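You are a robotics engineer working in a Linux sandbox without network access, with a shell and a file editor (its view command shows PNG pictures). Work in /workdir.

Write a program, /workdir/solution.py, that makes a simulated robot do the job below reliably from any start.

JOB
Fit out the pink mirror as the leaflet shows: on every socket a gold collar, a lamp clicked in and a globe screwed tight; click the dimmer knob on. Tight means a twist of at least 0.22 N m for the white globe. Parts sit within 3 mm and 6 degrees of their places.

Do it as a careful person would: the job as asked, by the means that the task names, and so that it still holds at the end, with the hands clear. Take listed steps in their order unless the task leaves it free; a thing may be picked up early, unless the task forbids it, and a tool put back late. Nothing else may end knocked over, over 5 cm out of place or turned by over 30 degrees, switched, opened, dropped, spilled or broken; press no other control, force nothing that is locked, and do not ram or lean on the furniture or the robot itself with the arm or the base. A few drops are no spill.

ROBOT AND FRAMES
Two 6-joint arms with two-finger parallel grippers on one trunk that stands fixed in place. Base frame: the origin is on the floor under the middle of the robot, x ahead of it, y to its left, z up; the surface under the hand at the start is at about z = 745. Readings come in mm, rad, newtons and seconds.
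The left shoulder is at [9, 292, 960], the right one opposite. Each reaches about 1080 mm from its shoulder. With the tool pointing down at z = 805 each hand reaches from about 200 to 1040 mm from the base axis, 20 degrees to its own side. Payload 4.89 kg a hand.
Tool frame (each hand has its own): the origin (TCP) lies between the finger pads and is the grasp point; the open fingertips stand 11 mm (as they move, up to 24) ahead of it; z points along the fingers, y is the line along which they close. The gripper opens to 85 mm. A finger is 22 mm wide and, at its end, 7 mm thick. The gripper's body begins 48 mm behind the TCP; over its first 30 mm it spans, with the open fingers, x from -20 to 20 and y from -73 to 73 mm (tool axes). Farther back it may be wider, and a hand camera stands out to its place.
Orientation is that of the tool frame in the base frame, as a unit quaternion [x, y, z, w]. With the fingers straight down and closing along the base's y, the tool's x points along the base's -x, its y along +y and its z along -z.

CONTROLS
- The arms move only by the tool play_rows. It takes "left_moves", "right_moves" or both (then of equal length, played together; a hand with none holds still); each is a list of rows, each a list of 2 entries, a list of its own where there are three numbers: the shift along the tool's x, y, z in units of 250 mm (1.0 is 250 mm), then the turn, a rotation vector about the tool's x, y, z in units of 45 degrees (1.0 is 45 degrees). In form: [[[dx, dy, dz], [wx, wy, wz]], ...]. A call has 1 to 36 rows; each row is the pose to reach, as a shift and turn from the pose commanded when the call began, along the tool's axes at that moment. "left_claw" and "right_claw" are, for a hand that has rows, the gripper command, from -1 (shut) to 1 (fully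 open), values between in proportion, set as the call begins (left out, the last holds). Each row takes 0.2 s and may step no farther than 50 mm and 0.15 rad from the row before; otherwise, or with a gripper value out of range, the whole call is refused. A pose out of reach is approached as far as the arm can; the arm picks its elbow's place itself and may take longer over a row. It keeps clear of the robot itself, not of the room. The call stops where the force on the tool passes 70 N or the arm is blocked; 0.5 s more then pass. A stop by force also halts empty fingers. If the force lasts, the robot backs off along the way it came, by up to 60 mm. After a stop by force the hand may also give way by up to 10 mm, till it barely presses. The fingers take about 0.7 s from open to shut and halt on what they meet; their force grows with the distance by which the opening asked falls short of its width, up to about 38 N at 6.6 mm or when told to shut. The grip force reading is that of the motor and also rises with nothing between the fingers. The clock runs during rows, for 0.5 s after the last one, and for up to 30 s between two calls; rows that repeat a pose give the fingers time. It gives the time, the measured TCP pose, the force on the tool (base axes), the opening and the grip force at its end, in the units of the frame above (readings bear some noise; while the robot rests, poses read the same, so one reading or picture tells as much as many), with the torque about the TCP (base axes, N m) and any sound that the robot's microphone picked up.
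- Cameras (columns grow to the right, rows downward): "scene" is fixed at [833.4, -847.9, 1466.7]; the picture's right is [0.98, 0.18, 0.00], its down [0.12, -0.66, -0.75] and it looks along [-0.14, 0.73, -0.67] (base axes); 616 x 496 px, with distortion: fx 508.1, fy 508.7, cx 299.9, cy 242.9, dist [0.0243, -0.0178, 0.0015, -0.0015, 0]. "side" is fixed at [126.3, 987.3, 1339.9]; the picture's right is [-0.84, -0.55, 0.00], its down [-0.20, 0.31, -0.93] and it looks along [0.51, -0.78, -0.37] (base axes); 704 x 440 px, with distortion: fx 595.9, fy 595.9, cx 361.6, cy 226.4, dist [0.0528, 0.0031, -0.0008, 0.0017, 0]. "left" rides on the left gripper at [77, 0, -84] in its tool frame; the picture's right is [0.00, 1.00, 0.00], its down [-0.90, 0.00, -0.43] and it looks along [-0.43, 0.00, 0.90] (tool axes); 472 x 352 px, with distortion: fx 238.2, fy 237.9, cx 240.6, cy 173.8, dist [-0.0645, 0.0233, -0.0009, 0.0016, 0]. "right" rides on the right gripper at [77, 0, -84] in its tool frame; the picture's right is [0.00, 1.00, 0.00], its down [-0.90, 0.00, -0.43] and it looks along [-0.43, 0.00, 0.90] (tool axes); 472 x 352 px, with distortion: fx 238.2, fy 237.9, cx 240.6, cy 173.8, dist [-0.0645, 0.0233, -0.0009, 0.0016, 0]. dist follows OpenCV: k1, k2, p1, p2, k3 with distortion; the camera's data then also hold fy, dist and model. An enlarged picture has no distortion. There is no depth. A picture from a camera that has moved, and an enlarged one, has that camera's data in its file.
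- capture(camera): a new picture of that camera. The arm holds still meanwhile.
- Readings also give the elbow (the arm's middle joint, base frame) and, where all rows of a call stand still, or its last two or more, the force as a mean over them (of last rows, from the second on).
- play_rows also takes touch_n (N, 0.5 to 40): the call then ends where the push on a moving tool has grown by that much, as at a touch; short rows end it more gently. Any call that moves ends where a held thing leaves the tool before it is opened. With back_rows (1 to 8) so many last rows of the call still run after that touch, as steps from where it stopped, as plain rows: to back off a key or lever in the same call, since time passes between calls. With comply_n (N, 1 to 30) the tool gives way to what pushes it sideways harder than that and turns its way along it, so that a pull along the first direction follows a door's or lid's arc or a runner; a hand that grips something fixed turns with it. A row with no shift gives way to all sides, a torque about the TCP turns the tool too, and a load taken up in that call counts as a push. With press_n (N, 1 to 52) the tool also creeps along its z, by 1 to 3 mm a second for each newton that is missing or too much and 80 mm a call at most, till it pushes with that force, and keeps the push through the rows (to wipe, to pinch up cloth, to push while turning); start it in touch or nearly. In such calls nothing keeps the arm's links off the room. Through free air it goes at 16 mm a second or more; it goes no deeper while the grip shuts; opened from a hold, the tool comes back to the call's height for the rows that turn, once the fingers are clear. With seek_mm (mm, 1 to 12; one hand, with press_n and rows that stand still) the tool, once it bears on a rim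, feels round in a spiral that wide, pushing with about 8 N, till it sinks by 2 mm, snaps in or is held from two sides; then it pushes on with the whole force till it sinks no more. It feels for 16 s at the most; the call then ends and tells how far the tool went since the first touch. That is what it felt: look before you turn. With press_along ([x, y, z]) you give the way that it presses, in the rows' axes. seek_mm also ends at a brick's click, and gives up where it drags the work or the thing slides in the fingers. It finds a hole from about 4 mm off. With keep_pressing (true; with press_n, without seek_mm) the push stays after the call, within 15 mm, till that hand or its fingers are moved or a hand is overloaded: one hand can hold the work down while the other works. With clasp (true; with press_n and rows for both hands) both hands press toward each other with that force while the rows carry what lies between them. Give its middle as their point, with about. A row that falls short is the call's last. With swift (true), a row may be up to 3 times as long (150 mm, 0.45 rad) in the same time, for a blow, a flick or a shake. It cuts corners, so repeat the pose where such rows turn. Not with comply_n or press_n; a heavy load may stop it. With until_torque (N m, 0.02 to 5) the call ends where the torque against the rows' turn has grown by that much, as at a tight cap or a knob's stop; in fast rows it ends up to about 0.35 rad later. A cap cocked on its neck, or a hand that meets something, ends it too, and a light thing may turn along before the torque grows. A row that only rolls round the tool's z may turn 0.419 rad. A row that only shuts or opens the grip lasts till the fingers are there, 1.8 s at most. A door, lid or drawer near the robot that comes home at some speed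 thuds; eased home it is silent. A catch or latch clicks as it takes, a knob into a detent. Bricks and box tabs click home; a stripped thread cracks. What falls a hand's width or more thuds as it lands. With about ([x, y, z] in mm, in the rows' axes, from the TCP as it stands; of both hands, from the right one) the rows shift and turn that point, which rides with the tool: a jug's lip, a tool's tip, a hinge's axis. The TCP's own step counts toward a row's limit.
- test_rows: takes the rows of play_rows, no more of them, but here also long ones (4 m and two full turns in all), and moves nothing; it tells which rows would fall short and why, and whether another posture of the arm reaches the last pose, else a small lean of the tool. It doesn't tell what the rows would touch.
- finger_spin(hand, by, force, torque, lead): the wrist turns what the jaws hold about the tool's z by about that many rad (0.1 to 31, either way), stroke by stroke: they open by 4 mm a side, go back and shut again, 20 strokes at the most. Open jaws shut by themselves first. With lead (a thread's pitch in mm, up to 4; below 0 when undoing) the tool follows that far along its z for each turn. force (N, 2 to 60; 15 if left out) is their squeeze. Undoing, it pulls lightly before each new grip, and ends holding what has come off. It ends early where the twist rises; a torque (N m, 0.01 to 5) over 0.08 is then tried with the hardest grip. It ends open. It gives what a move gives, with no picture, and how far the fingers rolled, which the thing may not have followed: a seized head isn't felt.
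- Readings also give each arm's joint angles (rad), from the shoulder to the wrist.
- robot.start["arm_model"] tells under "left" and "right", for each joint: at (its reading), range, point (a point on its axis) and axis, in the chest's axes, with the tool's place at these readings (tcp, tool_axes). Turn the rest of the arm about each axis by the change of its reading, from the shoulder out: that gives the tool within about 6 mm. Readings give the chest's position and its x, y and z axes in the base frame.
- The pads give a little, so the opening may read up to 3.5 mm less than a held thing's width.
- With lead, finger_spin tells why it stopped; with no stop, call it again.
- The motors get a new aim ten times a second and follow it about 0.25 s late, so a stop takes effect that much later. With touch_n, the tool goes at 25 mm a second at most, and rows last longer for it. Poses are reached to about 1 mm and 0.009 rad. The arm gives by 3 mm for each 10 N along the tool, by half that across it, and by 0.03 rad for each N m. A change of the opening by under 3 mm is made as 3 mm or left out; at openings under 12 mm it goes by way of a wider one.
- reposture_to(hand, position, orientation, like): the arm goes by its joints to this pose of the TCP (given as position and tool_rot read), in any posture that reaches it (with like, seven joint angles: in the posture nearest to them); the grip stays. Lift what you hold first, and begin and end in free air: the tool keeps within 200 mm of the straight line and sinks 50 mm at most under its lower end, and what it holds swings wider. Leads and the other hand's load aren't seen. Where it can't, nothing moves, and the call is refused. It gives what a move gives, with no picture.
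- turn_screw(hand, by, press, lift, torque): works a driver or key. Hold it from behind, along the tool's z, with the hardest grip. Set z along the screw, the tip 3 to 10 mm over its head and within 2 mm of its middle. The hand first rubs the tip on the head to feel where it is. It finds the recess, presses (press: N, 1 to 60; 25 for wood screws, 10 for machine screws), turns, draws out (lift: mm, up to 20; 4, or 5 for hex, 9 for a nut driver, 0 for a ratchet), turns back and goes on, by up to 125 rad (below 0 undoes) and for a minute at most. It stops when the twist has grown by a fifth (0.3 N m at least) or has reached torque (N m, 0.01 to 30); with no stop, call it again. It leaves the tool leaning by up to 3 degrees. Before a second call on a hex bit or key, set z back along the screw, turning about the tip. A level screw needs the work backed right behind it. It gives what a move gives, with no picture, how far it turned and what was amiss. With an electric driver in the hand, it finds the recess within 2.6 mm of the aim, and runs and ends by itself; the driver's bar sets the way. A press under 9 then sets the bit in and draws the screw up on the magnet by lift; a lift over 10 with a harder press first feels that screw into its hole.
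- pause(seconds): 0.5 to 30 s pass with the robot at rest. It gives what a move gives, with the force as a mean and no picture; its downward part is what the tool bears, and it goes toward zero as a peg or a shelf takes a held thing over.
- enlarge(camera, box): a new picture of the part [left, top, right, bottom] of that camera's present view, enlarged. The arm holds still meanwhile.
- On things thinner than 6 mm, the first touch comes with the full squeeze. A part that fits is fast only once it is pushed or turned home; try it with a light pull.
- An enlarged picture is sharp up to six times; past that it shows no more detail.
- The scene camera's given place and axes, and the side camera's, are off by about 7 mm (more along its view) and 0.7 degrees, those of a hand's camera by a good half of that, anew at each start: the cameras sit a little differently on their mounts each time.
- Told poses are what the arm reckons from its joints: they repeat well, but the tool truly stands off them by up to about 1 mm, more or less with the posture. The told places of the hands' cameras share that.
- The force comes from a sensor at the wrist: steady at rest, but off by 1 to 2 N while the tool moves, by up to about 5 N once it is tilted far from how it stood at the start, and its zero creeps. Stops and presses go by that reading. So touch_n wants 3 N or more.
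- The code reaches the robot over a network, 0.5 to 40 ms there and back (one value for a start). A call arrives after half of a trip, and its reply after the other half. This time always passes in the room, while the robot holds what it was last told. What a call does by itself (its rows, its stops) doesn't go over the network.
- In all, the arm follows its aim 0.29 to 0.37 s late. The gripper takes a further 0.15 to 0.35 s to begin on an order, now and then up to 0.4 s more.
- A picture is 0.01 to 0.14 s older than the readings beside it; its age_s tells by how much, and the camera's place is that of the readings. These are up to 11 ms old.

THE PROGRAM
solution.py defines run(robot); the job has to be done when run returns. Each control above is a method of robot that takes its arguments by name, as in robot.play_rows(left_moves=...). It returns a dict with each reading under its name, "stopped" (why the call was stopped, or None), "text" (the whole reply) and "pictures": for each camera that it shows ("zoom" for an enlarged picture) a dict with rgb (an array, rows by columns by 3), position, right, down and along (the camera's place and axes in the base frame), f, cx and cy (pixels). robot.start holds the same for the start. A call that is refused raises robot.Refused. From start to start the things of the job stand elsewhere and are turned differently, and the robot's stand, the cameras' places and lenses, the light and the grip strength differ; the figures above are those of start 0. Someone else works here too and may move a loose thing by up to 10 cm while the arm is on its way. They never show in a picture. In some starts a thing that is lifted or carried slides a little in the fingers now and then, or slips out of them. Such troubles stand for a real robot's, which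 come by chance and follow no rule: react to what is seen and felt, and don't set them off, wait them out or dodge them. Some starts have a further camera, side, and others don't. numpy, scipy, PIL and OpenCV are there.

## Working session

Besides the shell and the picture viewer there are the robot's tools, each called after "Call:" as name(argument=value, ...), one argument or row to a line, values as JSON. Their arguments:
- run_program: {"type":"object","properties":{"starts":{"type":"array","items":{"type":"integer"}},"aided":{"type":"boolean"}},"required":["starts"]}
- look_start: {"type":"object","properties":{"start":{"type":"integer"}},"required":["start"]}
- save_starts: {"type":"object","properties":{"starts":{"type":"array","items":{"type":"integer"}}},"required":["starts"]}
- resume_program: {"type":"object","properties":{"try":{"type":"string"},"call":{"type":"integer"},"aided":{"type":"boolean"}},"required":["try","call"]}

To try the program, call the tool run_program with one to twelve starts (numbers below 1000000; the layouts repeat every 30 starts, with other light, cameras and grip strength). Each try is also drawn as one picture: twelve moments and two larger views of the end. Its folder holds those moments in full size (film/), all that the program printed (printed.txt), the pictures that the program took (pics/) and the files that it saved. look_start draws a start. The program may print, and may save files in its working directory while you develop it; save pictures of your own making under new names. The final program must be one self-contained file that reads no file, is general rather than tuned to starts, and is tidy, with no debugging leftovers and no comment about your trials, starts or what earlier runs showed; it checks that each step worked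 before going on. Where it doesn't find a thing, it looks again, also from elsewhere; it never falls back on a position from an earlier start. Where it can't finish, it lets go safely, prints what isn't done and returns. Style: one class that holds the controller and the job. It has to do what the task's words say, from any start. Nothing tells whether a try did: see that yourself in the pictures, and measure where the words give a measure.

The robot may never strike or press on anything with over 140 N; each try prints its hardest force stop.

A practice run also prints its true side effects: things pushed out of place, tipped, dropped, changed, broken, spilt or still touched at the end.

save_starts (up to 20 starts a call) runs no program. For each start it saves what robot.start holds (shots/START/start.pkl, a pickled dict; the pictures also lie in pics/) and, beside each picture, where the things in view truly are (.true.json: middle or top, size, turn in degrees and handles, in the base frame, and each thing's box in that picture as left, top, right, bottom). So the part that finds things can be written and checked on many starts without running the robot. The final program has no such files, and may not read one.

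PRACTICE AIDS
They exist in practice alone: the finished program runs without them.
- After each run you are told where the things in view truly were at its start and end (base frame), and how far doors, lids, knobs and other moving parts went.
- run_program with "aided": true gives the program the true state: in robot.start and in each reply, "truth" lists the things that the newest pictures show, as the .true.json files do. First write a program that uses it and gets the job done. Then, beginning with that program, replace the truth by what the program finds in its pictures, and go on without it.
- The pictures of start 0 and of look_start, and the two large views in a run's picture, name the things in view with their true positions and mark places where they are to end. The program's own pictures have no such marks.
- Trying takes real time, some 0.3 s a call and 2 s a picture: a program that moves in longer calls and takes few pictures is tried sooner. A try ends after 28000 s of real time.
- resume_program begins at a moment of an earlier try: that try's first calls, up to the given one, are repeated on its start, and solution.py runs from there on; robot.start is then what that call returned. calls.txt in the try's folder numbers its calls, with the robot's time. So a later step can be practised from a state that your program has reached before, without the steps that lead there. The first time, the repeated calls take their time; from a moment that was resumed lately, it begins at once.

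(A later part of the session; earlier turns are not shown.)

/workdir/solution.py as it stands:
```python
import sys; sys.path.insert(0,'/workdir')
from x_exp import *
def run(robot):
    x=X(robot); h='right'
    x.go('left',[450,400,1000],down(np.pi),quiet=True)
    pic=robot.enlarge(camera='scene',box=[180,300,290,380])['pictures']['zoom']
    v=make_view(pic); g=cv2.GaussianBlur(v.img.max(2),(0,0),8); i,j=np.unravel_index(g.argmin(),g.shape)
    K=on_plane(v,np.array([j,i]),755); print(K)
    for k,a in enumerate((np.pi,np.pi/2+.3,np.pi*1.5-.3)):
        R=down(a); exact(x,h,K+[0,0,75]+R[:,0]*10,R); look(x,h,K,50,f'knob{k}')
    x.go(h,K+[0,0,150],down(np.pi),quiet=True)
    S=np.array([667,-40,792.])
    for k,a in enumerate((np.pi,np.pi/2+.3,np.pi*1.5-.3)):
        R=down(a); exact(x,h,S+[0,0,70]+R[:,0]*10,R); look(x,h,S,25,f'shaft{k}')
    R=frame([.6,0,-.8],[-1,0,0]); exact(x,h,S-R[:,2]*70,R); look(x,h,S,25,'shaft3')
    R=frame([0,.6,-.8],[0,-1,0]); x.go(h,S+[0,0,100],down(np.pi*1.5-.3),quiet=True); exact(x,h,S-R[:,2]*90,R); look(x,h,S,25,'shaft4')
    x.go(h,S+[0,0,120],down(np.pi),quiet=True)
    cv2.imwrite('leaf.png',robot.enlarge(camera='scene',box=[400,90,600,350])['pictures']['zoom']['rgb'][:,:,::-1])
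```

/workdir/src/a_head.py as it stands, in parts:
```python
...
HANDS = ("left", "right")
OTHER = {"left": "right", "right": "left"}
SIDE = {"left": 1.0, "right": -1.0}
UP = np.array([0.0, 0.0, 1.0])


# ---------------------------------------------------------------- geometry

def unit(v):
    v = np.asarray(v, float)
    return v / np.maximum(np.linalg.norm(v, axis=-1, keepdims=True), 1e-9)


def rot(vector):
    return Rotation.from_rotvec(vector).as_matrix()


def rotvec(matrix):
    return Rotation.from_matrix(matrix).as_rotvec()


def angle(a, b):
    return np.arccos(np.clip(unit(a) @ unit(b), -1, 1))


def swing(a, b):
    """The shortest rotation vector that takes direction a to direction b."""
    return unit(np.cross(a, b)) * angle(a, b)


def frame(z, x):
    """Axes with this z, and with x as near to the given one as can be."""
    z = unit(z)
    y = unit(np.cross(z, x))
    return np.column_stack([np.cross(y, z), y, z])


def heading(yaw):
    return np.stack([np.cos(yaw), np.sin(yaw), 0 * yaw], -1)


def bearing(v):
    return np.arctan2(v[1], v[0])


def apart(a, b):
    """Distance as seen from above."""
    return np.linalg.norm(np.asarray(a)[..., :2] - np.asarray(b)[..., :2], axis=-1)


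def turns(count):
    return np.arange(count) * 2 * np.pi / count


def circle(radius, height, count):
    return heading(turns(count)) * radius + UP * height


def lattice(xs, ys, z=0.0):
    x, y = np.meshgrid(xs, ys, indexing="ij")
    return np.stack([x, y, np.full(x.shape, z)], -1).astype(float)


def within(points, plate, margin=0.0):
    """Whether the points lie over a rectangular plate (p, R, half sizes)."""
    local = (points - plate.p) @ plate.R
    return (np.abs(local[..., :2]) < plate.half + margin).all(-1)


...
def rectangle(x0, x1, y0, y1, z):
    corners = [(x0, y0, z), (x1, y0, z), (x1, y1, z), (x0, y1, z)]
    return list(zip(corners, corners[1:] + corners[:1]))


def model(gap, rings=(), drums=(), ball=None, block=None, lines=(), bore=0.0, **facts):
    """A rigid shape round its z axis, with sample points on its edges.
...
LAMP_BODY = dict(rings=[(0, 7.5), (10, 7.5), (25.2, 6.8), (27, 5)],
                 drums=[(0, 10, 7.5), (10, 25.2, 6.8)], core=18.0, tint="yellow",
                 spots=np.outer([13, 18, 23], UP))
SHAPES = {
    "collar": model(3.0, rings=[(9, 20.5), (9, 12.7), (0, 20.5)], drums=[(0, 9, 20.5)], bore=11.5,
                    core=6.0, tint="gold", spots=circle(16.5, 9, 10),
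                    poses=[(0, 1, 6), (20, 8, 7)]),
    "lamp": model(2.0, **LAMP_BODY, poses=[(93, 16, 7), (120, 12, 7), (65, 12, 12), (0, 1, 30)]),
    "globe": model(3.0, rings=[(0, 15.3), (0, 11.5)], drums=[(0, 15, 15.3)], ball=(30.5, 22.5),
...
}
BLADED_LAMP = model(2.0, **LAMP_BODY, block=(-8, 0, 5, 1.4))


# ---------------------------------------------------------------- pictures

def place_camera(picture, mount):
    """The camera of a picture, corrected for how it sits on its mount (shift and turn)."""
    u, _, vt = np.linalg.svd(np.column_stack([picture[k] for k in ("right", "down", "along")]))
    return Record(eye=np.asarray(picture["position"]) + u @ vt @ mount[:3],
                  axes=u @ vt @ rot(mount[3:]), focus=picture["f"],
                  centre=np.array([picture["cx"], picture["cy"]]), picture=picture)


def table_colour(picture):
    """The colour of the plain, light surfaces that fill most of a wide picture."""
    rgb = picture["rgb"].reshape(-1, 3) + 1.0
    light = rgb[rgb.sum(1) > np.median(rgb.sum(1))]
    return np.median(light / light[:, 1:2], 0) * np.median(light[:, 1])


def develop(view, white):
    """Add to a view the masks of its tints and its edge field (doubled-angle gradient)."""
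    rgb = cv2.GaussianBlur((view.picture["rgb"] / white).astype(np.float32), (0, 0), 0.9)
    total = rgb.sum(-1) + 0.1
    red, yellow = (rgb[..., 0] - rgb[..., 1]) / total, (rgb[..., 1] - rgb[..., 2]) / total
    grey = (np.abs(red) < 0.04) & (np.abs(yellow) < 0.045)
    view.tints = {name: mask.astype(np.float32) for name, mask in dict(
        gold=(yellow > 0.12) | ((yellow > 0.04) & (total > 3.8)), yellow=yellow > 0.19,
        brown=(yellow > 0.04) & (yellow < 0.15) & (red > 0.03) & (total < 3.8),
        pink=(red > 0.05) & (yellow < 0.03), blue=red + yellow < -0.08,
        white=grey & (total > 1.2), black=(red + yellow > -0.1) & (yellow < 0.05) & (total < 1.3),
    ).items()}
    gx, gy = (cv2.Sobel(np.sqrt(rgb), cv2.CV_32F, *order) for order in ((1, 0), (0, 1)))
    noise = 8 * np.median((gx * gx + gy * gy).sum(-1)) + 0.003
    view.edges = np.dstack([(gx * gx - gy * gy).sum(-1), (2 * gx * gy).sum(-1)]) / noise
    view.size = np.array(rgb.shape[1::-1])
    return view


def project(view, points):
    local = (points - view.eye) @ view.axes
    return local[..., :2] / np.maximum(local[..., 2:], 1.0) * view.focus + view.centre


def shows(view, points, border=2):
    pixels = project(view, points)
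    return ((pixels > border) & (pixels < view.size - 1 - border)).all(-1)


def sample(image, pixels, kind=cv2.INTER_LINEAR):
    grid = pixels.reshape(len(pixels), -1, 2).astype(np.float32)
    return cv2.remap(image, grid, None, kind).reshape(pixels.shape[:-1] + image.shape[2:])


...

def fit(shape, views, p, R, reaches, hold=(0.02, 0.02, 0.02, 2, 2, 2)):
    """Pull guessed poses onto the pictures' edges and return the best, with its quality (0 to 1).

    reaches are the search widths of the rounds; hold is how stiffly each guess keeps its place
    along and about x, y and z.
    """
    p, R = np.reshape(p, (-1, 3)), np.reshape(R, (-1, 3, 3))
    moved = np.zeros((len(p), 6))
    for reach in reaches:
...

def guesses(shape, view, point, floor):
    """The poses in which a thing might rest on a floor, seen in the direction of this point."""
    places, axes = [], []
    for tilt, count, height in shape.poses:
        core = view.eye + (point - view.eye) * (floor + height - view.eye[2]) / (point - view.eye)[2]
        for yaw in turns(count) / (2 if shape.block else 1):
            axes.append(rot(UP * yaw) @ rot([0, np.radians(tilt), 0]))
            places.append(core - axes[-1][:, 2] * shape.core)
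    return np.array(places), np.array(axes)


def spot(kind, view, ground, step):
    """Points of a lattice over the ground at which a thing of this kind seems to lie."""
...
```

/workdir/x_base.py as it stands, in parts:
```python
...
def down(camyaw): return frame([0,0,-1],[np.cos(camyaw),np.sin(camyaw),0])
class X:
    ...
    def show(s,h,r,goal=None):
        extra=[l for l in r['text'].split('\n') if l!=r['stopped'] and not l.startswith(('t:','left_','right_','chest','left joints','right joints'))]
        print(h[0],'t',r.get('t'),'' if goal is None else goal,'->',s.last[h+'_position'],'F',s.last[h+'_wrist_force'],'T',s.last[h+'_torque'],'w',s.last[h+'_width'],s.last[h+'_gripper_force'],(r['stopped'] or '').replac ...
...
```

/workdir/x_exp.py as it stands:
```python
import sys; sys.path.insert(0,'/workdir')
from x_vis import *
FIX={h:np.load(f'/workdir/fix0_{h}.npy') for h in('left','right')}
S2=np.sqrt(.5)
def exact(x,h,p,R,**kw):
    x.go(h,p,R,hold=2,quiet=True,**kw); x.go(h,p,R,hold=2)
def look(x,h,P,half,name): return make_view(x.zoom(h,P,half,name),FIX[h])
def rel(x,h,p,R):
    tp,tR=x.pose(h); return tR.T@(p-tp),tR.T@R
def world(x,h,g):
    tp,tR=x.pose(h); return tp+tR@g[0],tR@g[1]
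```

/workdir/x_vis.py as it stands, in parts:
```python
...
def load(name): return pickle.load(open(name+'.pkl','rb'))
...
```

View /workdir/v/a.png

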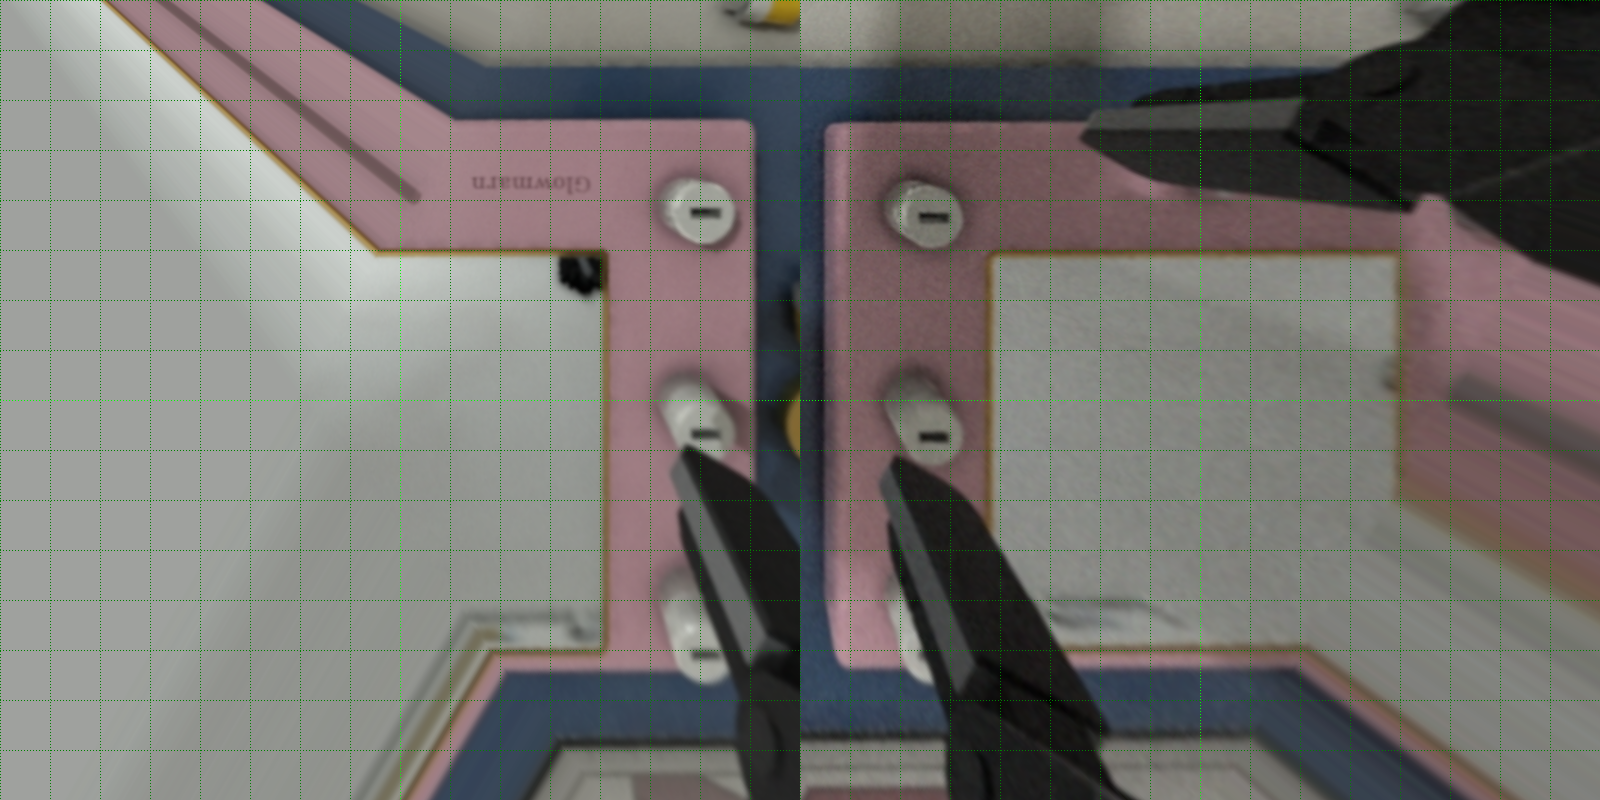

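```bash
cd /workdir
python3 - <<'E'
s=open('src/a_head.py').read()
s=s.replace('''UP = np.array([0.0, 0.0, 1.0])

''','''UP = np.array([0.0, 0.0, 1.0])

# Heights over the top of the mat.
TABLE, FACE, SOCKET_TOP, TRAVEL = -9.0, 30.0, 50.0, 156.0
# In the mirror's axes: the tops of the six sockets and of the dimmer's shaft.
POSTS = np.array([(x, y, SOCKET_TOP) for x in (78, 0, -78) for y in (115, -115)] + [(-85, 0, 42)])
PLACES = {"collar": range(6), "lamp": range(6), "globe": range(6), "knob": [6]}
PITCH = 2.0  # of the globes' thread
TIGHT = 0.33  # N m, safely over the 0.22 that is asked for

''',1)
s=s.replace('''def circle(''','''def spin(by):
    return rot(UP * by)


def circle(''',1).replace("rot(UP * yaw) @","spin(yaw) @")
s=s.replace('''def within(''','''def placed(pose, local):
    """A point given in the axes of a pose, in the axes that the pose is given in."""
    return pose.p + local @ pose.R.T


def compose(outer, inner):
    return Record(p=placed(outer, inner.p), R=outer.R @ inner.R)


def relative(outer, pose):
    return Record(p=(pose.p - outer.p) @ outer.R, R=outer.R.T @ pose.R)


def within(''',1)
s=s.replace('''BLADED_LAMP = model(2.0, **LAMP_BODY, block=(-8, 0, 5, 1.4))
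''','''BLADED_LAMP = model(2.0, **LAMP_BODY, block=(-8, 0, 5, 1.4))
SOCKET = model(1.5, rings=[(0, 9.8), (-1, 10.7)], drums=[(-8, -1, 10.7)],
               lines=2 * rectangle(-1.92, 1.92, -5.4, 5.4, 0), tint="white", spots=circle(7.5, 0, 8))
SHAFT = model(0.8, rings=[(0, 2), (-1, 3)], drums=[(-11, -1, 3)], tint=None)
GLASS = model(12.0, lines=rectangle(-58, 100, -82, 82, FACE + 2), tint=None)


def skin(shape):
    """Points all over a shape's surface."""
    drums, parts = list(shape.drums), []
    if shape.ball:
        centre, radius = shape.ball
        drums += [(centre + radius * np.cos(a), centre + radius * np.cos(a), radius * np.sin(a))
                  for a in np.arange(0.05, np.pi, 1.2 / radius)]
    for low, high, radius in drums:
        parts += [circle(radius, height, int(6 * radius) + 1) for height in np.arange(low, high + 0.5)]
        parts += [circle(r, height, int(6 * r) + 1) for height in (low, high) if high > low
                  for r in np.arange(shape.bore, radius)]
    if shape.block:
        _, high, a, b = shape.block
        parts.append(lattice(np.arange(-a, a + 0.5), np.arange(-b, b + 0.5), high).reshape(-1, 3))
    return np.vstack(parts)


SKINS = {kind: skin(shape) for kind, shape in SHAPES.items()}
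SKINS["lamp"] = np.vstack([SKINS["lamp"]] + [circle(4, -height, 20) for height in range(9)])
RADIUS = {"collar": 20.5, "lamp": 7.5, "globe": 22.5, "knob": 12.5, "holder": 10.0}


# ---------------------------------------------------------------- grips

def fingertip(width):
    """How far the fingertips stand ahead of the TCP at this opening."""
    return np.interp(width, [15, 30, 45, 60, 85], [24.3, 23.6, 22.1, 19.0, 10.9])


def hand_outline(width, opening):
    """Points on the side of the hand that leads, as it shuts from an opening to a width."""
    tip, pad = fingertip(width), np.linspace(-11, 11, 7)
    finger = [lattice(pad, np.linspace(width / 2 + 1, opening / 2 + 7.5, 6), tip),
              lattice(pad, opening / 2 + np.array([4, 10.5, 14]), fingertip(opening) - 5),
              lattice([-11, 11], opening / 2 + np.array([0, 7, 14]), tip - 20),
              lattice([-14, 0, 14], opening / 2 + np.array([18, 25, 33]), tip - 40),
              lattice([-20, 0, 20], [0, 20, 40, 60, 73], -48),
              lattice([-58, 60, 80, 105], [0, 24], -60),
              lattice([-60, 0, 60], [0, 60], -150)]
    half = np.vstack([points.reshape(-1, 3) for points in finger])
    return np.vstack([half, half * [1, -1, 1]])


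def ways_to_grip(kind, axis):
    """Every grip worth weighing for a part whose axis points this way.

    A grip's use is "fit" if the part can go onto the mirror as held, "pass" if the other hand can
    take it over along its axis, and "shift" if it only serves to move the part elsewhere. Its
    offset leads from the part's origin to the TCP.
    """
    grips = []

    def add(use, R, point, width, depths, cost):
        lean = np.degrees(angle(R[:, 2], -UP))
        for shallower, depth in enumerate(depths):
            for play, tightness in ((13, 0), (6, 2)):
                grips.append(Record(use=use, R=R, width=width, opening=width + play,
                                    offset=point + R[:, 2] * (depth - fingertip(width)),
                                    cost=cost + 0.06 * lean + 1.5 * shallower + tightness))

    leans = [rot([0, lean, 0]) for lean in np.radians([0, 12, -12, 24, -24, 36, -36])]
    if axis[2] > 0.75:
        width, depths = {"collar": (41, (-1.3, -3, -4.5)), "knob": (25, (-3, -6, -9)),
                         "lamp": (13.5, (-13,)), "globe": (44, (-17.8,))}[kind]
        for direction in heading(turns(24)):
            add("fit", frame(-axis, direction), 0 * axis, width, depths, 0)
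            for lean in leans[:5]:
                R = frame(-UP, direction) @ lean
                if abs(R[:, 1] @ axis) < 0.15 and kind != "lamp":
                    add("shift", R, axis * max(0, -depths[0] - 3), width,
                        [depth + max(0, -depths[0] - 3) for depth in depths], 1)
        return grips
    width, depths, heights, skews = {
        "collar": (41, (8, 4), (4.5,), (0,)), "knob": (25, (10, 6), (-5, 8), (0,)),
        "lamp": (15, (6.2, 4.2, 2.2), (0, 6, 12, 20, 27, -5), (0, 10, -10)),
        "globe": (44, (14, 9, 5), (30.5,), (0, 12, -12, 24, -24, 35, -35))}[kind]
    for skew in skews:
        for way in (-1, 1):
            for lean in leans:
                R = spin(np.radians(skew)) @ frame(-UP, way * axis) @ lean
                spread = np.degrees(angle(R[:, 2], -axis))
                for height in heights:
                    passes = way < 0 and height == heights[0] and 80 < spread < 122 and abs(skew) < 30
                    add("pass" if passes and kind != "collar" else "shift", R, axis * height, width,
                        depths, 0.06 * abs(skew) + 0.04 * abs(spread - 94))
    if kind == "lamp" and abs(axis[2]) < 0.3:
        for way in (-1, 1):
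            R = frame(-UP, way * np.cross(UP, axis))
            for aside in (0, 6, -6):
                add("shift", R, axis * 9.5 + R[:, 0] * aside, 35, depths[:2], 3 + abs(aside) / 6)
    return grips
''',1)
s=s.replace('''def guesses(''','''def scatter(pose, shifts, rotations=((0, 0, 0),)):
    """Guesses round a pose: every shift with every turn."""
    return (np.repeat(pose.p + np.reshape(shifts, (-1, 3)), len(rotations), 0),
            np.tile(rot(rotations) @ pose.R, (np.size(shifts) // 3, 1, 1)))


def square(half, count):
    return lattice(*[np.linspace(-half, half, count)] * 2)


def mosaic(views, ground, tint):
    """The share of the views in which each point of the ground has this tint."""
    return (sum(sample(view.tints[tint], project(view, ground)) for view in views)
            / np.maximum(sum(shows(view, ground, 0) for view in views), 1)).astype(np.float32)


def guesses(''',1)
s=s.replace('''def fit(shape''','''FLAT = (0.02, 0.02, 1e4, 1e7, 1e7, 2)  # a hold that keeps a thing level and at its height


def fit(shape''',1)
open('src/a_head.py','w').write(s)
E
cat > src/b_job.py <<'E'


class MirrorFitter:
    """Drives both arms through the job. A step that goes wrong raises RuntimeError."""

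    def __init__(self, robot):
        self.robot = robot
        self.now = dict(robot.start)
        self.arms = {hand: self.read_arm(hand) for hand in HANDS}
        self.aim = {hand: self.pose(hand) for hand in HANDS}
        self.held = {hand: None for hand in HANDS}
        self.level = 745.0 - TABLE
        self.mat = self.mirror = None
        self.things = []
        self.fitted = {kind: set() for kind in PLACES}
        self.loose_globes = set()

    # ------------------------------------------------------------ arms

    def read_arm(self, hand):
        """The arm's joints in the base frame, and its camera's place and lens."""
        told, picture = self.now["arm_model"][hand], self.now["pictures"][hand]
        chest = Record(p=np.array(self.now["chest position"]), R=np.array(self.now["chest axes"]).T)
        camera = place_camera(picture, np.zeros(6))
        return Record(rest=np.array(told["at"]), limits=np.array(told["range"]),
                      pivots=placed(chest, np.array(told["point"])),
                      axes=np.array(told["axis"]) @ chest.R.T,
                      tool=compose(chest, Record(p=np.array(told["tcp"]),
                                                 R=np.array(told["tool_axes"]).T)),
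                      camera=relative(self.pose(hand), Record(p=camera.eye, R=camera.axes)),
                      lens=camera, mount=np.zeros(6), white=table_colour(picture))

    def call(self, control, **arguments):
        reply = getattr(self.robot, control)(**arguments)
        self.now.update(reply)
        return reply

    def pose(self, hand):
        return Record(p=np.array(self.now[hand + "_position"], float),
                      R=Rotation.from_quat(self.now[hand + "_tool_rot"]).as_matrix())

    def width(self, hand):
        return self.now[hand + "_width"]

    def outward(self, hand, point):
        """The level direction from the arm's foot to a point."""
        return unit((point - self.arms[hand].pivots[0]) * [1, 1, 0])

    def joints(self, hand, p, R):
        """The joint angles for a pose of the TCP, or None if it lies out of reach."""
        arm = self.arms[hand]
        change = np.zeros(7)
        change[0] = arm.axes[0, 2] * (bearing(p - arm.pivots[0]) - bearing(arm.tool.p - arm.pivots[0]))
        for _ in range(25):
            link, axes, pivots = Record(p=np.zeros(3), R=np.eye(3)), [], []
            for axis, pivot, turn in zip(arm.axes, arm.pivots, rot(arm.axes * change[:, None])):
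                axes.append(link.R @ axis)
                pivots.append(placed(link, pivot))
                link = compose(link, Record(p=pivot - turn @ pivot, R=turn))
            tool, axes = compose(link, arm.tool), np.array(axes[:6])
            error = np.r_[(p - tool.p) / 300, R[:, 2] - tool.R[:, 2]]
            if np.linalg.norm(error) < 2e-3:
                q = arm.rest + change
                roll = rotvec(tool.R.T @ R)[2] * (arm.axes[6] @ arm.tool.R[:, 2])
                q[6] = (q[6] + roll + np.pi) % (2 * np.pi) - np.pi
                return q if q[3] > 0.17 and np.all((q >= arm.limits[:, 0]) & (q <= arm.limits[:, 1])) else None
            jacobian = np.hstack([np.cross(axes, tool.p - pivots[:6]) / 300, np.cross(axes, tool.R[:, 2])])
            step = np.linalg.solve(jacobian @ jacobian.T + 1e-3 * np.eye(6), jacobian @ error)
            change[:6] += step / max(1, 2 * np.abs(step).max())
        return None

    def reaches(self, hand, p, R):
        return self.joints(hand, p, R) is not None

    def nearest(self, hand, p, R):
        """This pose, drawn toward the arm's foot as far as its reach demands."""
        for back in (0, 4, 8, 15, 25, 40, 60, 90, 130, 180):
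            if self.reaches(hand, p - self.outward(hand, p) * back, R):
                return Record(p=p - self.outward(hand, p) * back, R=R)
        return Record(p=p, R=R)

    def downward(self, hand, point, yaw=0.0):
        """Fingers down, with the camera toward the arm's foot or turned from there by yaw."""
        return frame(-UP, -spin(yaw) @ self.outward(hand, point))

    def play(self, hand, poses, opening=None, **options):
        """Send the tool through these poses, one row each, and return the last reply."""
        if opening is not None:
            options[hand + "_claw"] = float(np.clip(opening / 42.5 - 1, -1, 1))
        while poses:
            rows, turned, last = [], 0.0, self.aim[hand]
            for pose in poses[:36]:
                turned += np.linalg.norm(rotvec(last.R.T @ pose.R))
                if turned > 3.05:
                    break
                row, last = relative(self.aim[hand], pose), pose
                rows.append([(row.p / 250).tolist(), (rotvec(row.R) * 4 / np.pi).tolist()])
            reply = self.call("play_rows", **{hand + "_moves": rows}, **options)
            poses, self.aim[hand] = poses[len(rows):], last
            if reply["stopped"]:
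                self.aim[hand] = self.pose(hand)
                break
        return reply

    def move(self, hand, *goals, opening=None, rest=0):
        """Go through free air in straight legs, rolling the way that the wrist allows."""
        off = relative(self.aim[hand], self.pose(hand))
        if np.linalg.norm(off.p) > 3 or np.linalg.norm(rotvec(off.R)) > 0.02:
            self.aim[hand] = self.pose(hand)
        last, wrist, poses = self.aim[hand], self.now[hand + "_joint angles"][6], []
        sense = self.arms[hand].axes[6] @ self.arms[hand].tool.R[:, 2]
        for goal in goals:
            tilt = swing(last.R[:, 2], goal.R[:, 2])
            roll = rotvec((rot(tilt) @ last.R).T @ goal.R)[2]
            q = self.joints(hand, goal.p, goal.R)
            if q is not None:
                roll += 2 * np.pi * round((sense * (q[6] - wrist) - roll) / (2 * np.pi))
                wrist = q[6]
            count = int(max(np.linalg.norm(goal.p - last.p) / 48,
                            np.hypot(roll, np.linalg.norm(tilt)) / 0.145)) + 1
            poses += [Record(p=last.p + (goal.p - last.p) * u, R=rot(tilt * u) @ last.R @ spin(roll * u))
                      for u in np.arange(1, count + 1) / count]
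            last = goal
        reply = self.play(hand, poses + poses[-1:] * rest, opening)
        if reply["stopped"]:
            raise RuntimeError(f"the {hand} hand was stopped: {reply['stopped']}")
        if np.linalg.norm(self.pose(hand).p - last.p) > 15:
            raise RuntimeError(f"the {hand} hand fell short of its goal")

    def settle(self, hand, goal):
        """Go to a nearby pose, then take out what error the arm is left with."""
        self.move(hand, goal, rest=2)
        for _ in range(2):
            error = relative(self.pose(hand), goal)
            if np.linalg.norm(error.p) > 0.25 or np.linalg.norm(rotvec(error.R)) > 0.008:
                self.play(hand, [compose(self.aim[hand], error)] * 2)

    def slide(self, hand, shift, step=15.0, **options):
        """Shift the tool in a straight line, in rows of at most this step."""
        count, start = int(np.linalg.norm(shift) / step) + 1, self.aim[hand]
        return self.play(hand, [Record(p=start.p + shift * k / count, R=start.R)
                                for k in range(1, count + 1)], **options)

    def feel(self, hand, shift, step=2.0):
        """Shift the tool gently until it touches something, and tell whether it did."""
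        return bool(self.slide(hand, shift, step, touch_n=5)["stopped"])

    def set_grip(self, hand, opening):
        self.play(hand, [self.aim[hand]], opening)

    def route(self, hand, goal):
        """Way points to a pose: up, across clear of the leaflet, and down."""
        here, height = self.aim[hand], self.level + TRAVEL
        ends = [Record(p=end.p + UP * max(0, height - end.p[2]), R=end.R) for end in (here, goal)]
        if self.mat and apart(here.p, goal.p) > 120:
            behind = [max(0, relative(self.mat, end).p[0] - self.mat.half[0] + 20) for end in ends]
            ends[1:1] = [Record(p=end.p - self.mat.R[:, 0] * by, R=end.R)
                         for end, by in zip(ends, behind) if by > 20]
        points, last = [], here
        for end in [self.nearest(hand, end.p, end.R) for end in ends] + [goal]:
            if np.linalg.norm(end.p - last.p) > 1 or end is goal:
                points.append(end)
                last = end
        return points

    def park(self, hand):
        spot_ = np.array([380.0, 500 * SIDE[hand], self.level + TRAVEL + 50])
        if apart(self.aim[hand].p, spot_) > 20:
            self.move(hand, *self.route(hand, Record(p=spot_, R=self.downward(hand, spot_))))

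    def travel(self, hand, goal, opening=None, rest=0):
        """Take one hand to a pose, with the other one out of its way."""
        self.park(OTHER[hand])
        self.move(hand, *self.route(hand, goal), opening=opening, rest=rest)

    # ------------------------------------------------------------ looking

    def look(self, hand, point=None, half=None):
        """A view from the hand's camera of half mm to either side of a point, or of everything."""
        arm = self.arms[hand]
        size = np.array(arm.lens.picture["rgb"].shape[1::-1])
        box = np.r_[0, 0, size]
        if point is not None:
            camera = compose(self.pose(hand), arm.camera)
            local = (point - camera.p) @ camera.R
            span = size / size[0] * np.clip(half * arm.lens.focus / local[2], size[0] / 12, size[0] / 2)
            middle = np.clip(local[:2] / local[2] * arm.lens.focus + arm.lens.centre, span, size - span)
            box = np.r_[middle - span, middle + span]
        picture = self.robot.enlarge(camera=hand, box=[int(round(edge)) for edge in box])["pictures"]["zoom"]
        return develop(place_camera(picture, arm.mount), arm.white)

    def look_down(self, hand, point, height, half, yaw=0.0, aside=0.0):
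        """Bring the camera to a height over a point and view it."""
        R = self.downward(hand, point, yaw)
        eye = point + UP * height + R[:, 0] * 0.21 * height + R[:, 1] * aside
        self.travel(hand, self.nearest(hand, eye - R @ self.arms[hand].camera.p, R),
                    None if self.held[hand] else 85, rest=2)
        return self.look(hand, point, half)

    def hand_for(self, point):
        return "left" if point[1] > 0 else "right"

    def floor(self, points, margin=0.0):
        """The height of the table, the mat or the mirror's face under the points."""
        return self.level + np.where(within(points, self.mirror, margin), FACE,
                                     np.where(within(points, self.mat, margin), 0, TABLE))

    def in_leaflet(self, points, margin=0.0):
        """Whether the points lie in or behind the leaflet that leans at the back of the mat."""
        local = (points - self.mat.p) @ self.mat.R
        depth = local[..., 0] - self.mat.half[0] - 8 + margin
        return (((depth > 0.5 * (local[..., 2] - TABLE)) & (np.abs(local[..., 1]) < 208 + margin))
                | (depth > 190))

    def find_mat(self, views):
        step = 2.0
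        ground = lattice(np.arange(250, 1150, step), np.arange(-750, 750, step), self.level)
        blue = ndimage.binary_opening(mosaic(views, ground, "blue") > 0.4, iterations=2)
        labels, count = ndimage.label(blue)
        sizes = np.bincount(labels[blue], minlength=count + 1)
        if sizes.sum() * step ** 2 < 40000:
            raise RuntimeError("the mat is not in view")
        points = ground[sizes[labels] > 0.15 * sizes.max()][:, :2].astype(np.float32)
        centre, sides, degrees = cv2.minAreaRect(points)
        yaw = np.radians(degrees) + (np.pi / 2 if sides[0] > sides[1] else 0)
        self.mat = Record(p=np.r_[centre, self.level], R=spin((yaw + np.pi / 2) % np.pi - np.pi / 2),
                          half=np.sort(sides) / 2 + step / 2)

    def find_mirror(self, views):
        """Match the pink frame over the whole mat, then fit the edge of the glass."""
        step, half = 4.0, np.array([112.5, 145.0])
        ground = self.mat.p + lattice(np.arange(-440, 360, step), np.arange(-480, 480, step), FACE)
        pink = mosaic(views, ground, "pink") * ~self.in_leaflet(ground - UP * FACE)
        patch, best = square(50 * step, 101), (0, None)
        for yaw in turns(90):
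            R = spin(yaw)
            band = (within(patch, Record(p=0 * UP, R=R, half=half))
                    & ~within(patch, Record(p=R[:, 0] * 21, R=R, half=np.array([81, 84]))))
            near = within(patch, Record(p=0 * UP, R=R, half=half + 25))
            match = cv2.matchTemplate(pink, (1.7 * band - 0.7 * near).astype(np.float32), cv2.TM_CCORR)
            row, column = np.unravel_index(match.argmax(), match.shape)
            if match.max() / band.sum() > best[0]:
                best = match.max() / band.sum(), Record(p=ground[row + 50, column + 50] - UP * FACE, R=R)
        if best[0] < 0.35:
            raise RuntimeError("the mirror is not in view")
        glass = fit(GLASS, views, *scatter(best[1], square(7, 3), np.outer([-0.04, 0, 0.04], UP)),
                    (8, 4, 2), FLAT)
        self.mirror = Record(p=glass.p, R=glass.R, half=half)

    def relocate_mirror(self, hand):
        self.find_mirror([self.look_down(hand, self.mirror.p + UP * FACE, 300, 300, aside=aside)
                          for aside in (-50, 50)])

    def post(self, place):
        return Record(p=placed(self.mirror, POSTS[place]), R=self.mirror.R)

    def get_bearings(self):
        """Find the mat and the mirror from high over the front of the table."""
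        for x, lean in ((430, 0.26), (520, 0.1), (380, 0.4)):
            views = []
            for hand in HANDS:
                R = frame([np.sin(lean), 0, -np.cos(lean)], [-1, 0, 0])
                self.move(hand, Record(p=np.array([x, 230 * SIDE[hand], self.level + 330]), R=R), opening=85)
            for hand in HANDS:
                self.arms[hand].white = table_colour(self.look(hand).picture)
                views.append(self.look(hand))
            try:
                self.find_mat(views)
                self.find_mirror(views)
                return views
            except RuntimeError as trouble:
                print(f"Looking again: {trouble}")
        raise RuntimeError("the mirror was not found")

    def touch_level(self, hand, place):
        """The mat's height as this arm reckons it, by a touch on the top of a socket."""
        top = self.post(place).p
        self.travel(hand, Record(p=top + UP * (fingertip(0) + 18), R=self.downward(hand, top)), 0)
        if not self.feel(hand, -UP * 30):
            raise RuntimeError("no socket was felt")
        return self.pose(hand).p[2] - fingertip(0) - SOCKET_TOP

    def calibrate(self, hand):
        """Work out how the camera sits on its mount from views of the sockets at several turns."""
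        arm, sightings = self.arms[hand], []
        places = sorted(range(6), key=lambda place: apart(self.post(place).p, arm.pivots[0]))[:4]
        middle = np.mean([self.post(place).p for place in places[:2]], 0)
        for yaw, height in ((-1.7, 190), (0, 280), (0, 190), (1.7, 190)):
            R = self.downward(hand, middle, yaw)
            self.travel(hand, self.nearest(hand, middle + UP * (height - 84) - R[:, 0] * 10, R), 85, rest=3)
            camera = compose(self.pose(hand), arm.camera)
            for place in places:
                local = (self.post(place).p - camera.p) @ camera.R
                if abs(local[0]) < 0.8 * local[2] and -0.6 < local[1] / local[2] < 0.3:
                    view = self.look(hand, self.post(place).p, 35)
                    seen = fit(SOCKET, [view], *scatter(self.post(place), square(12, 7)), (4, 2, 1, 0.5), FLAT)
                    if seen.quality > 0.5:
                        sightings.append((place, view.picture, project(view, seen.p)))
        if len(sightings) < 7:
            raise RuntimeError("too few sockets were seen")

        def misses(x, level, firmness):
            mirror, errors = Record(p=self.mirror.p + np.r_[x[6:8], 0], R=spin(x[8]) @ self.mirror.R), []
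            mirror.p[2] = level + x[9]
            for place, picture, pixel in sightings:
                view, top = place_camera(picture, x[:6]), placed(mirror, POSTS[place])
                errors.append((project(view, top) - pixel) * np.linalg.norm(top - view.eye) / view.focus)
            return np.r_[np.ravel(errors), x[:3] / 30, x[3:6] * 15, x[9] * firmness]

        def solve(level, firmness):
            found = least_squares(misses, np.r_[arm.mount, 0, 0, 0, 0], args=(level, firmness),
                                  loss="soft_l1", f_scale=0.3, x_scale=[1, 1, 1] + [0.005] * 3 + [1, 1, 0.005, 1])
            if np.median(np.abs(found.fun)) > 0.4:
                raise RuntimeError("the views of the sockets disagree")
            arm.mount, self.level = found.x[:6], level + found.x[9]
            self.mirror.p = np.r_[self.mirror.p[:2] + found.x[6:8], self.level]
            self.mirror.R = spin(found.x[8]) @ self.mirror.R
            self.mat.p[2] = self.level

        solve(self.level, 0.02)
        felt = self.touch_level(hand, places[0])
        if abs(felt - self.level) > 8:
            raise RuntimeError("the socket was felt at the wrong height")
        solve(felt, 10)

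    def take_stock(self, views, centre, half):
        """Bring the list of loose things up to date for the ground that the views show."""
        step, found = 2.0, []
        ground = centre * [1, 1, 0] + lattice(*[np.arange(-half, half, step)] * 2)
        ground[..., 2] = ndimage.gaussian_filter(self.floor(ground), 4)
        for kind, shape in SHAPES.items():
            tried = []
            for view in views:
                for point in spot(kind, view, ground, step):
                    if self.in_leaflet(point, 5) or any(apart(point, old) < 0.7 * RADIUS[kind] for old in tried):
                        continue
                    hold = FLAT if kind == "holder" else (0.02, 0.02, 1 / len(views) ** 4, 2, 2, 2)
                    thing = fit(shape, views, *guesses(shape, view, point, self.floor(point)), (5, 3, 1.5, 0.8), hold)
                    thing.kind, thing.core, thing.failures = kind, placed(thing, UP * shape.core), 0
                    tried.append(point)
                    if thing.quality > 0.35 and self.lies_loose(thing, views):
                        found.append(thing)
        kept = []
        for thing in sorted(found, key=lambda thing: -thing.quality):
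            if not any(self.overlap(thing, other) for other in kept):
                kept.append(thing)
        for old in self.things:
            same = [thing for thing in kept if self.overlap(thing, old)]
            for thing in same:
                thing.failures = max(thing.failures, old.failures)
            in_view = all(shows(view, old.core + circle(30, 0, 6)).all() for view in views)
            if not same and (old.kind == "holder" or not in_view):
                kept.append(old)
        self.things = kept

    def lies_loose(self, thing, views):
        """Whether a find is well in view and rests where a loose thing can."""
        rim = thing.core + circle(RADIUS[thing.kind], 0, 6)
        on_post = any(apart(thing.core, self.post(place).p) < 8 for place in self.fitted.get(thing.kind, ()))
        lowest = (thing.p + SKINS[thing.kind][::7] @ thing.R.T)[:, 2].min() - self.floor(thing.core, 20)
        return (any(shows(view, rim).all() for view in views) and not on_post and -50 < lowest < 28
                and thing.core[2] > self.level + TABLE - 3 and not self.in_leaflet(thing.core, 5))

    def overlap(self, a, b):
        if {a.kind, b.kind} == {"lamp", "holder"}:
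            return False
        return any(apart(one.core, point) < RADIUS[other.kind] + 2 for one, other in ((a, b), (b, a))
                   for point in (other.core, (other.core + other.p) / 2, other.p))

    def survey(self, shift=0.0, yaw=0.0):
        """Look the table over, patch by patch."""
        back = self.mat.half[0]
        for side in (1, -1):
            for x, y in ((-390, 160), (-190, 160), (0, 160), (0, 460), (-190, 460), (-390, 460)):
                centre = placed(self.mat, np.array([back + x + shift, side * y + shift, 0]))
                view = self.look_down(self.hand_for(UP + [0, side, 0]), centre, 330, 200, yaw)
                self.take_stock([view], centre, 260)

    def close_up(self, hand, point):
        """Two near views of a spot, and a fresh list of what lies round it."""
        point = np.r_[point[:2], self.floor(point)]
        views = [self.look_down(hand, point, 245, 105, aside=aside) for aside in (-45, 45)]
        self.take_stock(views, point, 120)
        return views
E
cat > src/c_run.py <<'E'


def run(robot):
    MirrorFitter(robot).work()
E
cat > src/dev.py <<'E'


# ================================================================ DEV ONLY
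import pickle, time, copy, sys
np.set_printoptions(precision=1, suppress=True, linewidth=200)
class Spy:
    def __init__(s, robot):
        s.r = robot; s.start = robot.start; s.Refused = robot.Refused; s.n = 0; s.t = 0; s.real = 0; s.truth = robot.start.get('truth'); s.log = open('log.txt', 'w', buffering=1)
    def __getattr__(s, name):
        def f(**kw):
            t0 = time.time(); r = getattr(s.r, name)(**kw); s.n += 1; s.real += time.time() - t0
            s.t = r.get('t', s.t); s.truth = r.get('truth', s.truth)
            if name not in ('enlarge', 'capture'):
                h = 'left' if 'left_moves' in kw or kw.get('hand') == 'left' else 'right'
                extra = [l for l in r['text'].split('\n') if l != r['stopped'] and not l.startswith(('t:', 'left_', 'right_', 'chest', 'left joints', 'right joints'))]
                s.log.write('   #%d t%.1f r%.1f %s %s n%d %s p%s F%s T%s w%s q6 %.2f %s %s\n' % (s.n, s.t, time.time() - t0, name[:5], h[0], len(kw.get(h + '_moves', [])), {k: v if not isinstance(v, float) else round(v, 2) for k, v in kw.items() if 'moves' not in k} or '', r[h + '_position'], r[h + '_wrist_force'], r[h + '_torque'], r[h + '_width'], r[h + '_joint angles'][6], r['stopped'] or '', extra or ''))
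            return r
        return f
E
cat > src/d_survey.py <<'E'

class Dev(MirrorFitter):
    def take_stock(s, views, centre, half):
        s.rec.append(dict(pics=[v.picture for v in views], hand=s.lasthand, centre=centre, half=half))
        super().take_stock(views, centre, half)
    def look(s, hand, *a):
        s.lasthand = hand; return super().look(hand, *a)
def run(robot):
    T0 = time.time(); spy = Spy(robot); j = Dev(spy); j.rec = []
    try:
        V = j.get_bearings(); over = [v.picture for v in V]; print('coarse', j.mirror.p, np.degrees(bearing(j.mirror.R[:, 0])))
        for h in HANDS:
            j.calibrate(h); print(h, j.arms[h].mount[:3], np.degrees(j.arms[h].mount[3:]), j.level, j.mirror.p, np.degrees(bearing(j.mirror.R[:, 0])))
        j.find_mat([develop(place_camera(v.picture, j.arms[h].mount), j.arms[h].white) for h, v in zip(HANDS, V)])
        print('mat', j.mat.p, j.mat.half, np.degrees(bearing(j.mat.R[:, 0])), 't', spy.t, 'real', time.time() - T0)
        j.survey(); print({k: sum(t.kind == k for t in j.things) for k in SHAPES}, 't', spy.t, 'real', time.time() - T0)
        done = []
        for t in sorted([t for t in j.things if t.kind != 'holder'], key=lambda t: t.core[1]):
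            if all(apart(t.core, d) > 50 for d in done):
                j.close_up('left' if t.core[1] > j.mat.p[1] else 'right', t.core); done.append(t.core)
        print({k: sum(t.kind == k for t in j.things) for k in SHAPES}, 't', spy.t, 'real', time.time() - T0, 'in calls', spy.real)
    finally:
        pickle.dump(dict(rec=j.rec, over=over, arms=j.arms, level=j.level, mat=j.mat, mirror=j.mirror, things=j.things, start={k: v for k, v in robot.start.items()}), open('data.pkl', 'wb'))
E
cat > build.py <<'E'
import sys
parts=['a_head','b_job']+sys.argv[1:]
open('/workdir/solution.py','w').write(''.join(open(f'/workdir/src/{p}.py').read() for p in parts))
E
python3 build.py dev d_survey; python3 - <<'E'
import sys,pickle,time; sys.path.insert(0,'/workdir')
from solution import *
s=pickle.load(open('shots/0/start.pkl','rb'))
j=MirrorFitter(Record(start=s))
for h in HANDS:
    p=j.pose(h); t=time.time(); print(j.joints(h,p.p,p.R), s[h+'_joint angles'], j.arms[h].camera.p)
    for r in (880,900,910,915,920):
        for z in(805,880,910):
            P=j.arms[h].pivots[0]*[1,1,0]+[r*.9,-SIDE[h]*r*.436,z]; print(j.reaches(h,P,j.downward(h,P)),end=' ')
    print(time.time()-t)
S=.7071
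print(j.joints('left',np.array([520,20,900]),frame([0,-S,-S],[0,S,-S])),j.joints('right',np.array([520,-20,900]),frame([0,S,-S],[-1,0,0])))
print(j.joints('right',np.array([420,20,900]),frame([0,S,-S],[0,-S,-S])),j.joints('left',np.array([420,-20,900]),frame([0,-S,-S],[-1,0,0])))
t=time.time(); print([len(ways_to_grip(k,a)) for k in ('collar','lamp','globe') for a in (UP,unit([1,0,0.01]))],time.time()-t)
E
```

```text
[0.4 0.2 0.  1.5 1.7 1.6 0.4] [0.379, 0.237, 0.0, 1.508, 1.745, 1.571, 0.379] [ 77.   -0.5 -83.6]
True True True True True True True False False True False False False False False 0.028985977172851562
[-0.1 -0.1  0.   2.   1.9  1.6 -0.1] [-0.079, -0.096, 0.0, 1.981, 1.885, 1.571, -0.079] [ 76.1  -0.4 -82.6]
True True True True True True True False False True False False False False False 0.02776813507080078
[ 0.2  0.4  0.   2.1  2.7  0.8 -1.3] [0.2 0.4 0.  2.1 2.7 0.8 0.3]
[ 0.3  0.3  0.   2.3  2.9  0.8 -1.1] [0.3 0.3 0.  2.3 2.9 0.8 0.5]
[864, 56, 48, 1536, 288, 588] 0.05772066116333008
```

Call:
run_program(
  starts=[1,2],
  aided=true,
)

```text
start 1: the program crashed; ended at 46 s after 44 calls; force stops 0; side effects: none; picture: runs/012_start1/film.png
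truly, at the start (base frame, mm): pink vanity mirror middle [605.0, 10.0, 779.0], turned -90.0 degrees; gold collar middle [720.0, 264.0, 758.0], turned 179.0 degrees; gold collar middle [575.0, 250.0, 758.0], turned -1.0 degrees; gold collar middle [740.0, 201.0, 758.0], turned -179.0 degrees; gold collar middle [656.0, 355.0, 758.0], turned -90.0 degrees; gold collar middle [644.0, 292.0, 758.0], turned 150.0 degrees; gold collar middle [639.0, 204.0, 758.0], turned 75.0 degrees; yellow lamp capsule middle [581.0, 320.0, 761.0], turned -133.0 degrees; white globe middle [727.0, -192.0, 775.0], turned 170.0 degrees; yellow lamp capsule middle [804.0, 328.0, 752.0], turned -35.0 degrees; white globe middle [611.0, -299.0, 775.0], turned -122.0 degrees; yellow lamp capsule middle [796.0, 276.0, 754.0], turned -85.0 degrees; white globe middle [714.0, -293.0, 775.0], turned 26.0 degrees; yellow lamp capsule middle [480.0, 204.0, 761.0], turned -1.0 degrees; white globe middle [625.0, -190.0, 781.0], turned -90.0 degrees; yellow lamp capsule middle [437.0, 321.0, 752.0], turned -163.0 degrees
truly, at the end (base frame, mm): pink vanity mirror middle [605.0, 10.0, 779.0], turned -90.0 degrees; gold collar middle [720.0, 264.0, 758.0], turned 179.0 degrees; gold collar middle [575.0, 250.0, 758.0], turned -1.0 degrees; gold collar middle [740.0, 201.0, 758.0], turned -179.0 degrees; gold collar middle [656.0, 355.0, 758.0], turned -90.0 degrees; gold collar middle [644.0, 292.0, 758.0], turned 149.0 degrees; gold collar middle [639.0, 204.0, 758.0], turned 75.0 degrees; yellow lamp capsule middle [581.0, 320.0, 761.0], turned -133.0 degrees; white globe middle [727.0, -192.0, 775.0], turned 170.0 degrees; yellow lamp capsule middle [804.0, 328.0, 752.0], turned -35.0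 degrees; white globe middle [611.0, -299.0, 775.0], turned -122.0 degrees; yellow lamp capsule middle [796.0, 276.0, 754.0], turned -85.0 degrees; white globe middle [714.0, -293.0, 775.0], turned 26.0 degrees; yellow lamp capsule middle [480.0, 204.0, 761.0], turned -1.0 degrees; white globe middle [625.0, -190.0, 781.0], turned -90.0 degrees; yellow lamp capsule middle [437.0, 321.0, 752.0], turned -163.0 degrees
coarse [607.2   7.9 754. ] -0.26394928697314823
left [-1.1 -0.6 -2.3] [0.5 0.3 0.1] 753.3999785795274 [604.5   9.7 753.4] 0.002154875649491731
Traceback (most recent call last):
  File "solution.py", line 883, in run
    j.calibrate(h); print(h, j.arms[h].mount[:3], np.degrees(j.arms[h].mount[3:]), j.level, j.mirror.p, np.degrees(bearing(j.mirror.R[:, 0])))
    ~~~~~~~~~~~^^^
  File "solution.py", line 768, in calibrate
    raise RuntimeError("too few sockets were seen")
RuntimeError: too few sockets were seen

start 2: the program ran to its end; ended at 211 s after 170 calls; force stops 0; side effects: none; picture: runs/012_start2/film.png
truly, at the start (base frame, mm): pink vanity mirror middle [762.0, -61.0, 779.0], turned -11.0 degrees; gold collar middle [886.0, 277.0, 758.0], turned -173.0 degrees; gold collar middle [927.0, 174.0, 758.0], turned -139.0 degrees; gold collar middle [880.0, 111.0, 758.0], turned -90.0 degrees; gold collar middle [806.0, 255.0, 758.0], turned -90.0 degrees; gold collar middle [813.0, 175.0, 758.0], turned -73.0 degrees; gold collar middle [806.0, 111.0, 758.0], turned -90.0 degrees; yellow lamp capsule middle [725.0, 255.0, 774.0], turned -90.0 degrees; white globe middle [832.0, -274.0, 775.0], turned 79.0 degrees; yellow lamp capsule middle [966.0, 260.0, 753.0], turned 118.0 degrees; white globe middle [798.0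, -443.0, 775.0], turned 1.0 degrees; yellow lamp capsule middle [736.0, 314.0, 752.0], turned -38.0 degrees; white globe middle [768.0, -381.0, 775.0], turned 128.0 degrees; yellow lamp capsule middle [596.0, 142.0, 752.0], turned 77.0 degrees; white globe middle [775.0, -290.0, 781.0], turned -90.0 degrees; yellow lamp capsule middle [712.0, 324.0, 753.0], turned 161.0 degrees
truly, at the end (base frame, mm): pink vanity mirror middle [762.0, -61.0, 779.0], turned -11.0 degrees; gold collar middle [886.0, 277.0, 758.0], turned -173.0 degrees; gold collar middle [927.0, 174.0, 758.0], turned -139.0 degrees; gold collar middle [880.0, 111.0, 758.0], turned -90.0 degrees; gold collar middle [806.0, 255.0, 758.0], turned -90.0 degrees; gold collar middle [813.0, 175.0, 758.0], turned -73.0 degrees; gold collar middle [806.0, 111.0, 758.0], turned -90.0 degrees; yellow lamp capsule middle [725.0, 255.0, 774.0], turned -90.0 degrees; white globe middle [832.0, -274.0, 775.0], turned 79.0 degrees; yellow lamp capsule middle [966.0, 260.0, 753.0], turned 118.0 degrees; white globe middle [798.0, -443.0, 775.0], turned 1.0 degrees; yellow lamp capsule middle [736.0, 314.0, 752.0], turned -38.0 degrees; white globe middle [768.0, -381.0, 775.0], turned 128.0 degrees; yellow lamp capsule middle [596.0, 142.0, 752.0], turned 77.0 degrees; white globe middle [775.0, -290.0, 781.0], turned -90.0 degrees; yellow lamp capsule middle [712.0, 324.0, 753.0], turned 161.0 degrees
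coarse [760.2 -56.1 754. ] 79.31857894931477
left [ 4.3  3.1 -1.7] [ 0.3  0.2 -0. ] 753.6999723795113 [761.8 -61.9 753.7] 79.06669250238551
right [-0.8 -5.   1.9] [-0.3 -0.4 -0.2] 753.6000402239312 [762.4 -62.  753.6] 79.08029303778177
mat [771.  -92.  753.6] [160. 381.] 0.0 t 55.8 real 71.24149489402771
{'collar': 6, 'lamp': 6, 'globe': 12, 'knob': 4, 'holder': 5} t 98.5 real 124.09644389152527
{'collar': 6, 'lamp': 6, 'globe': 6, 'knob': 1, 'holder': 5} t 210.6 real 252.99116969108582 in calls 230.92231011390686
```

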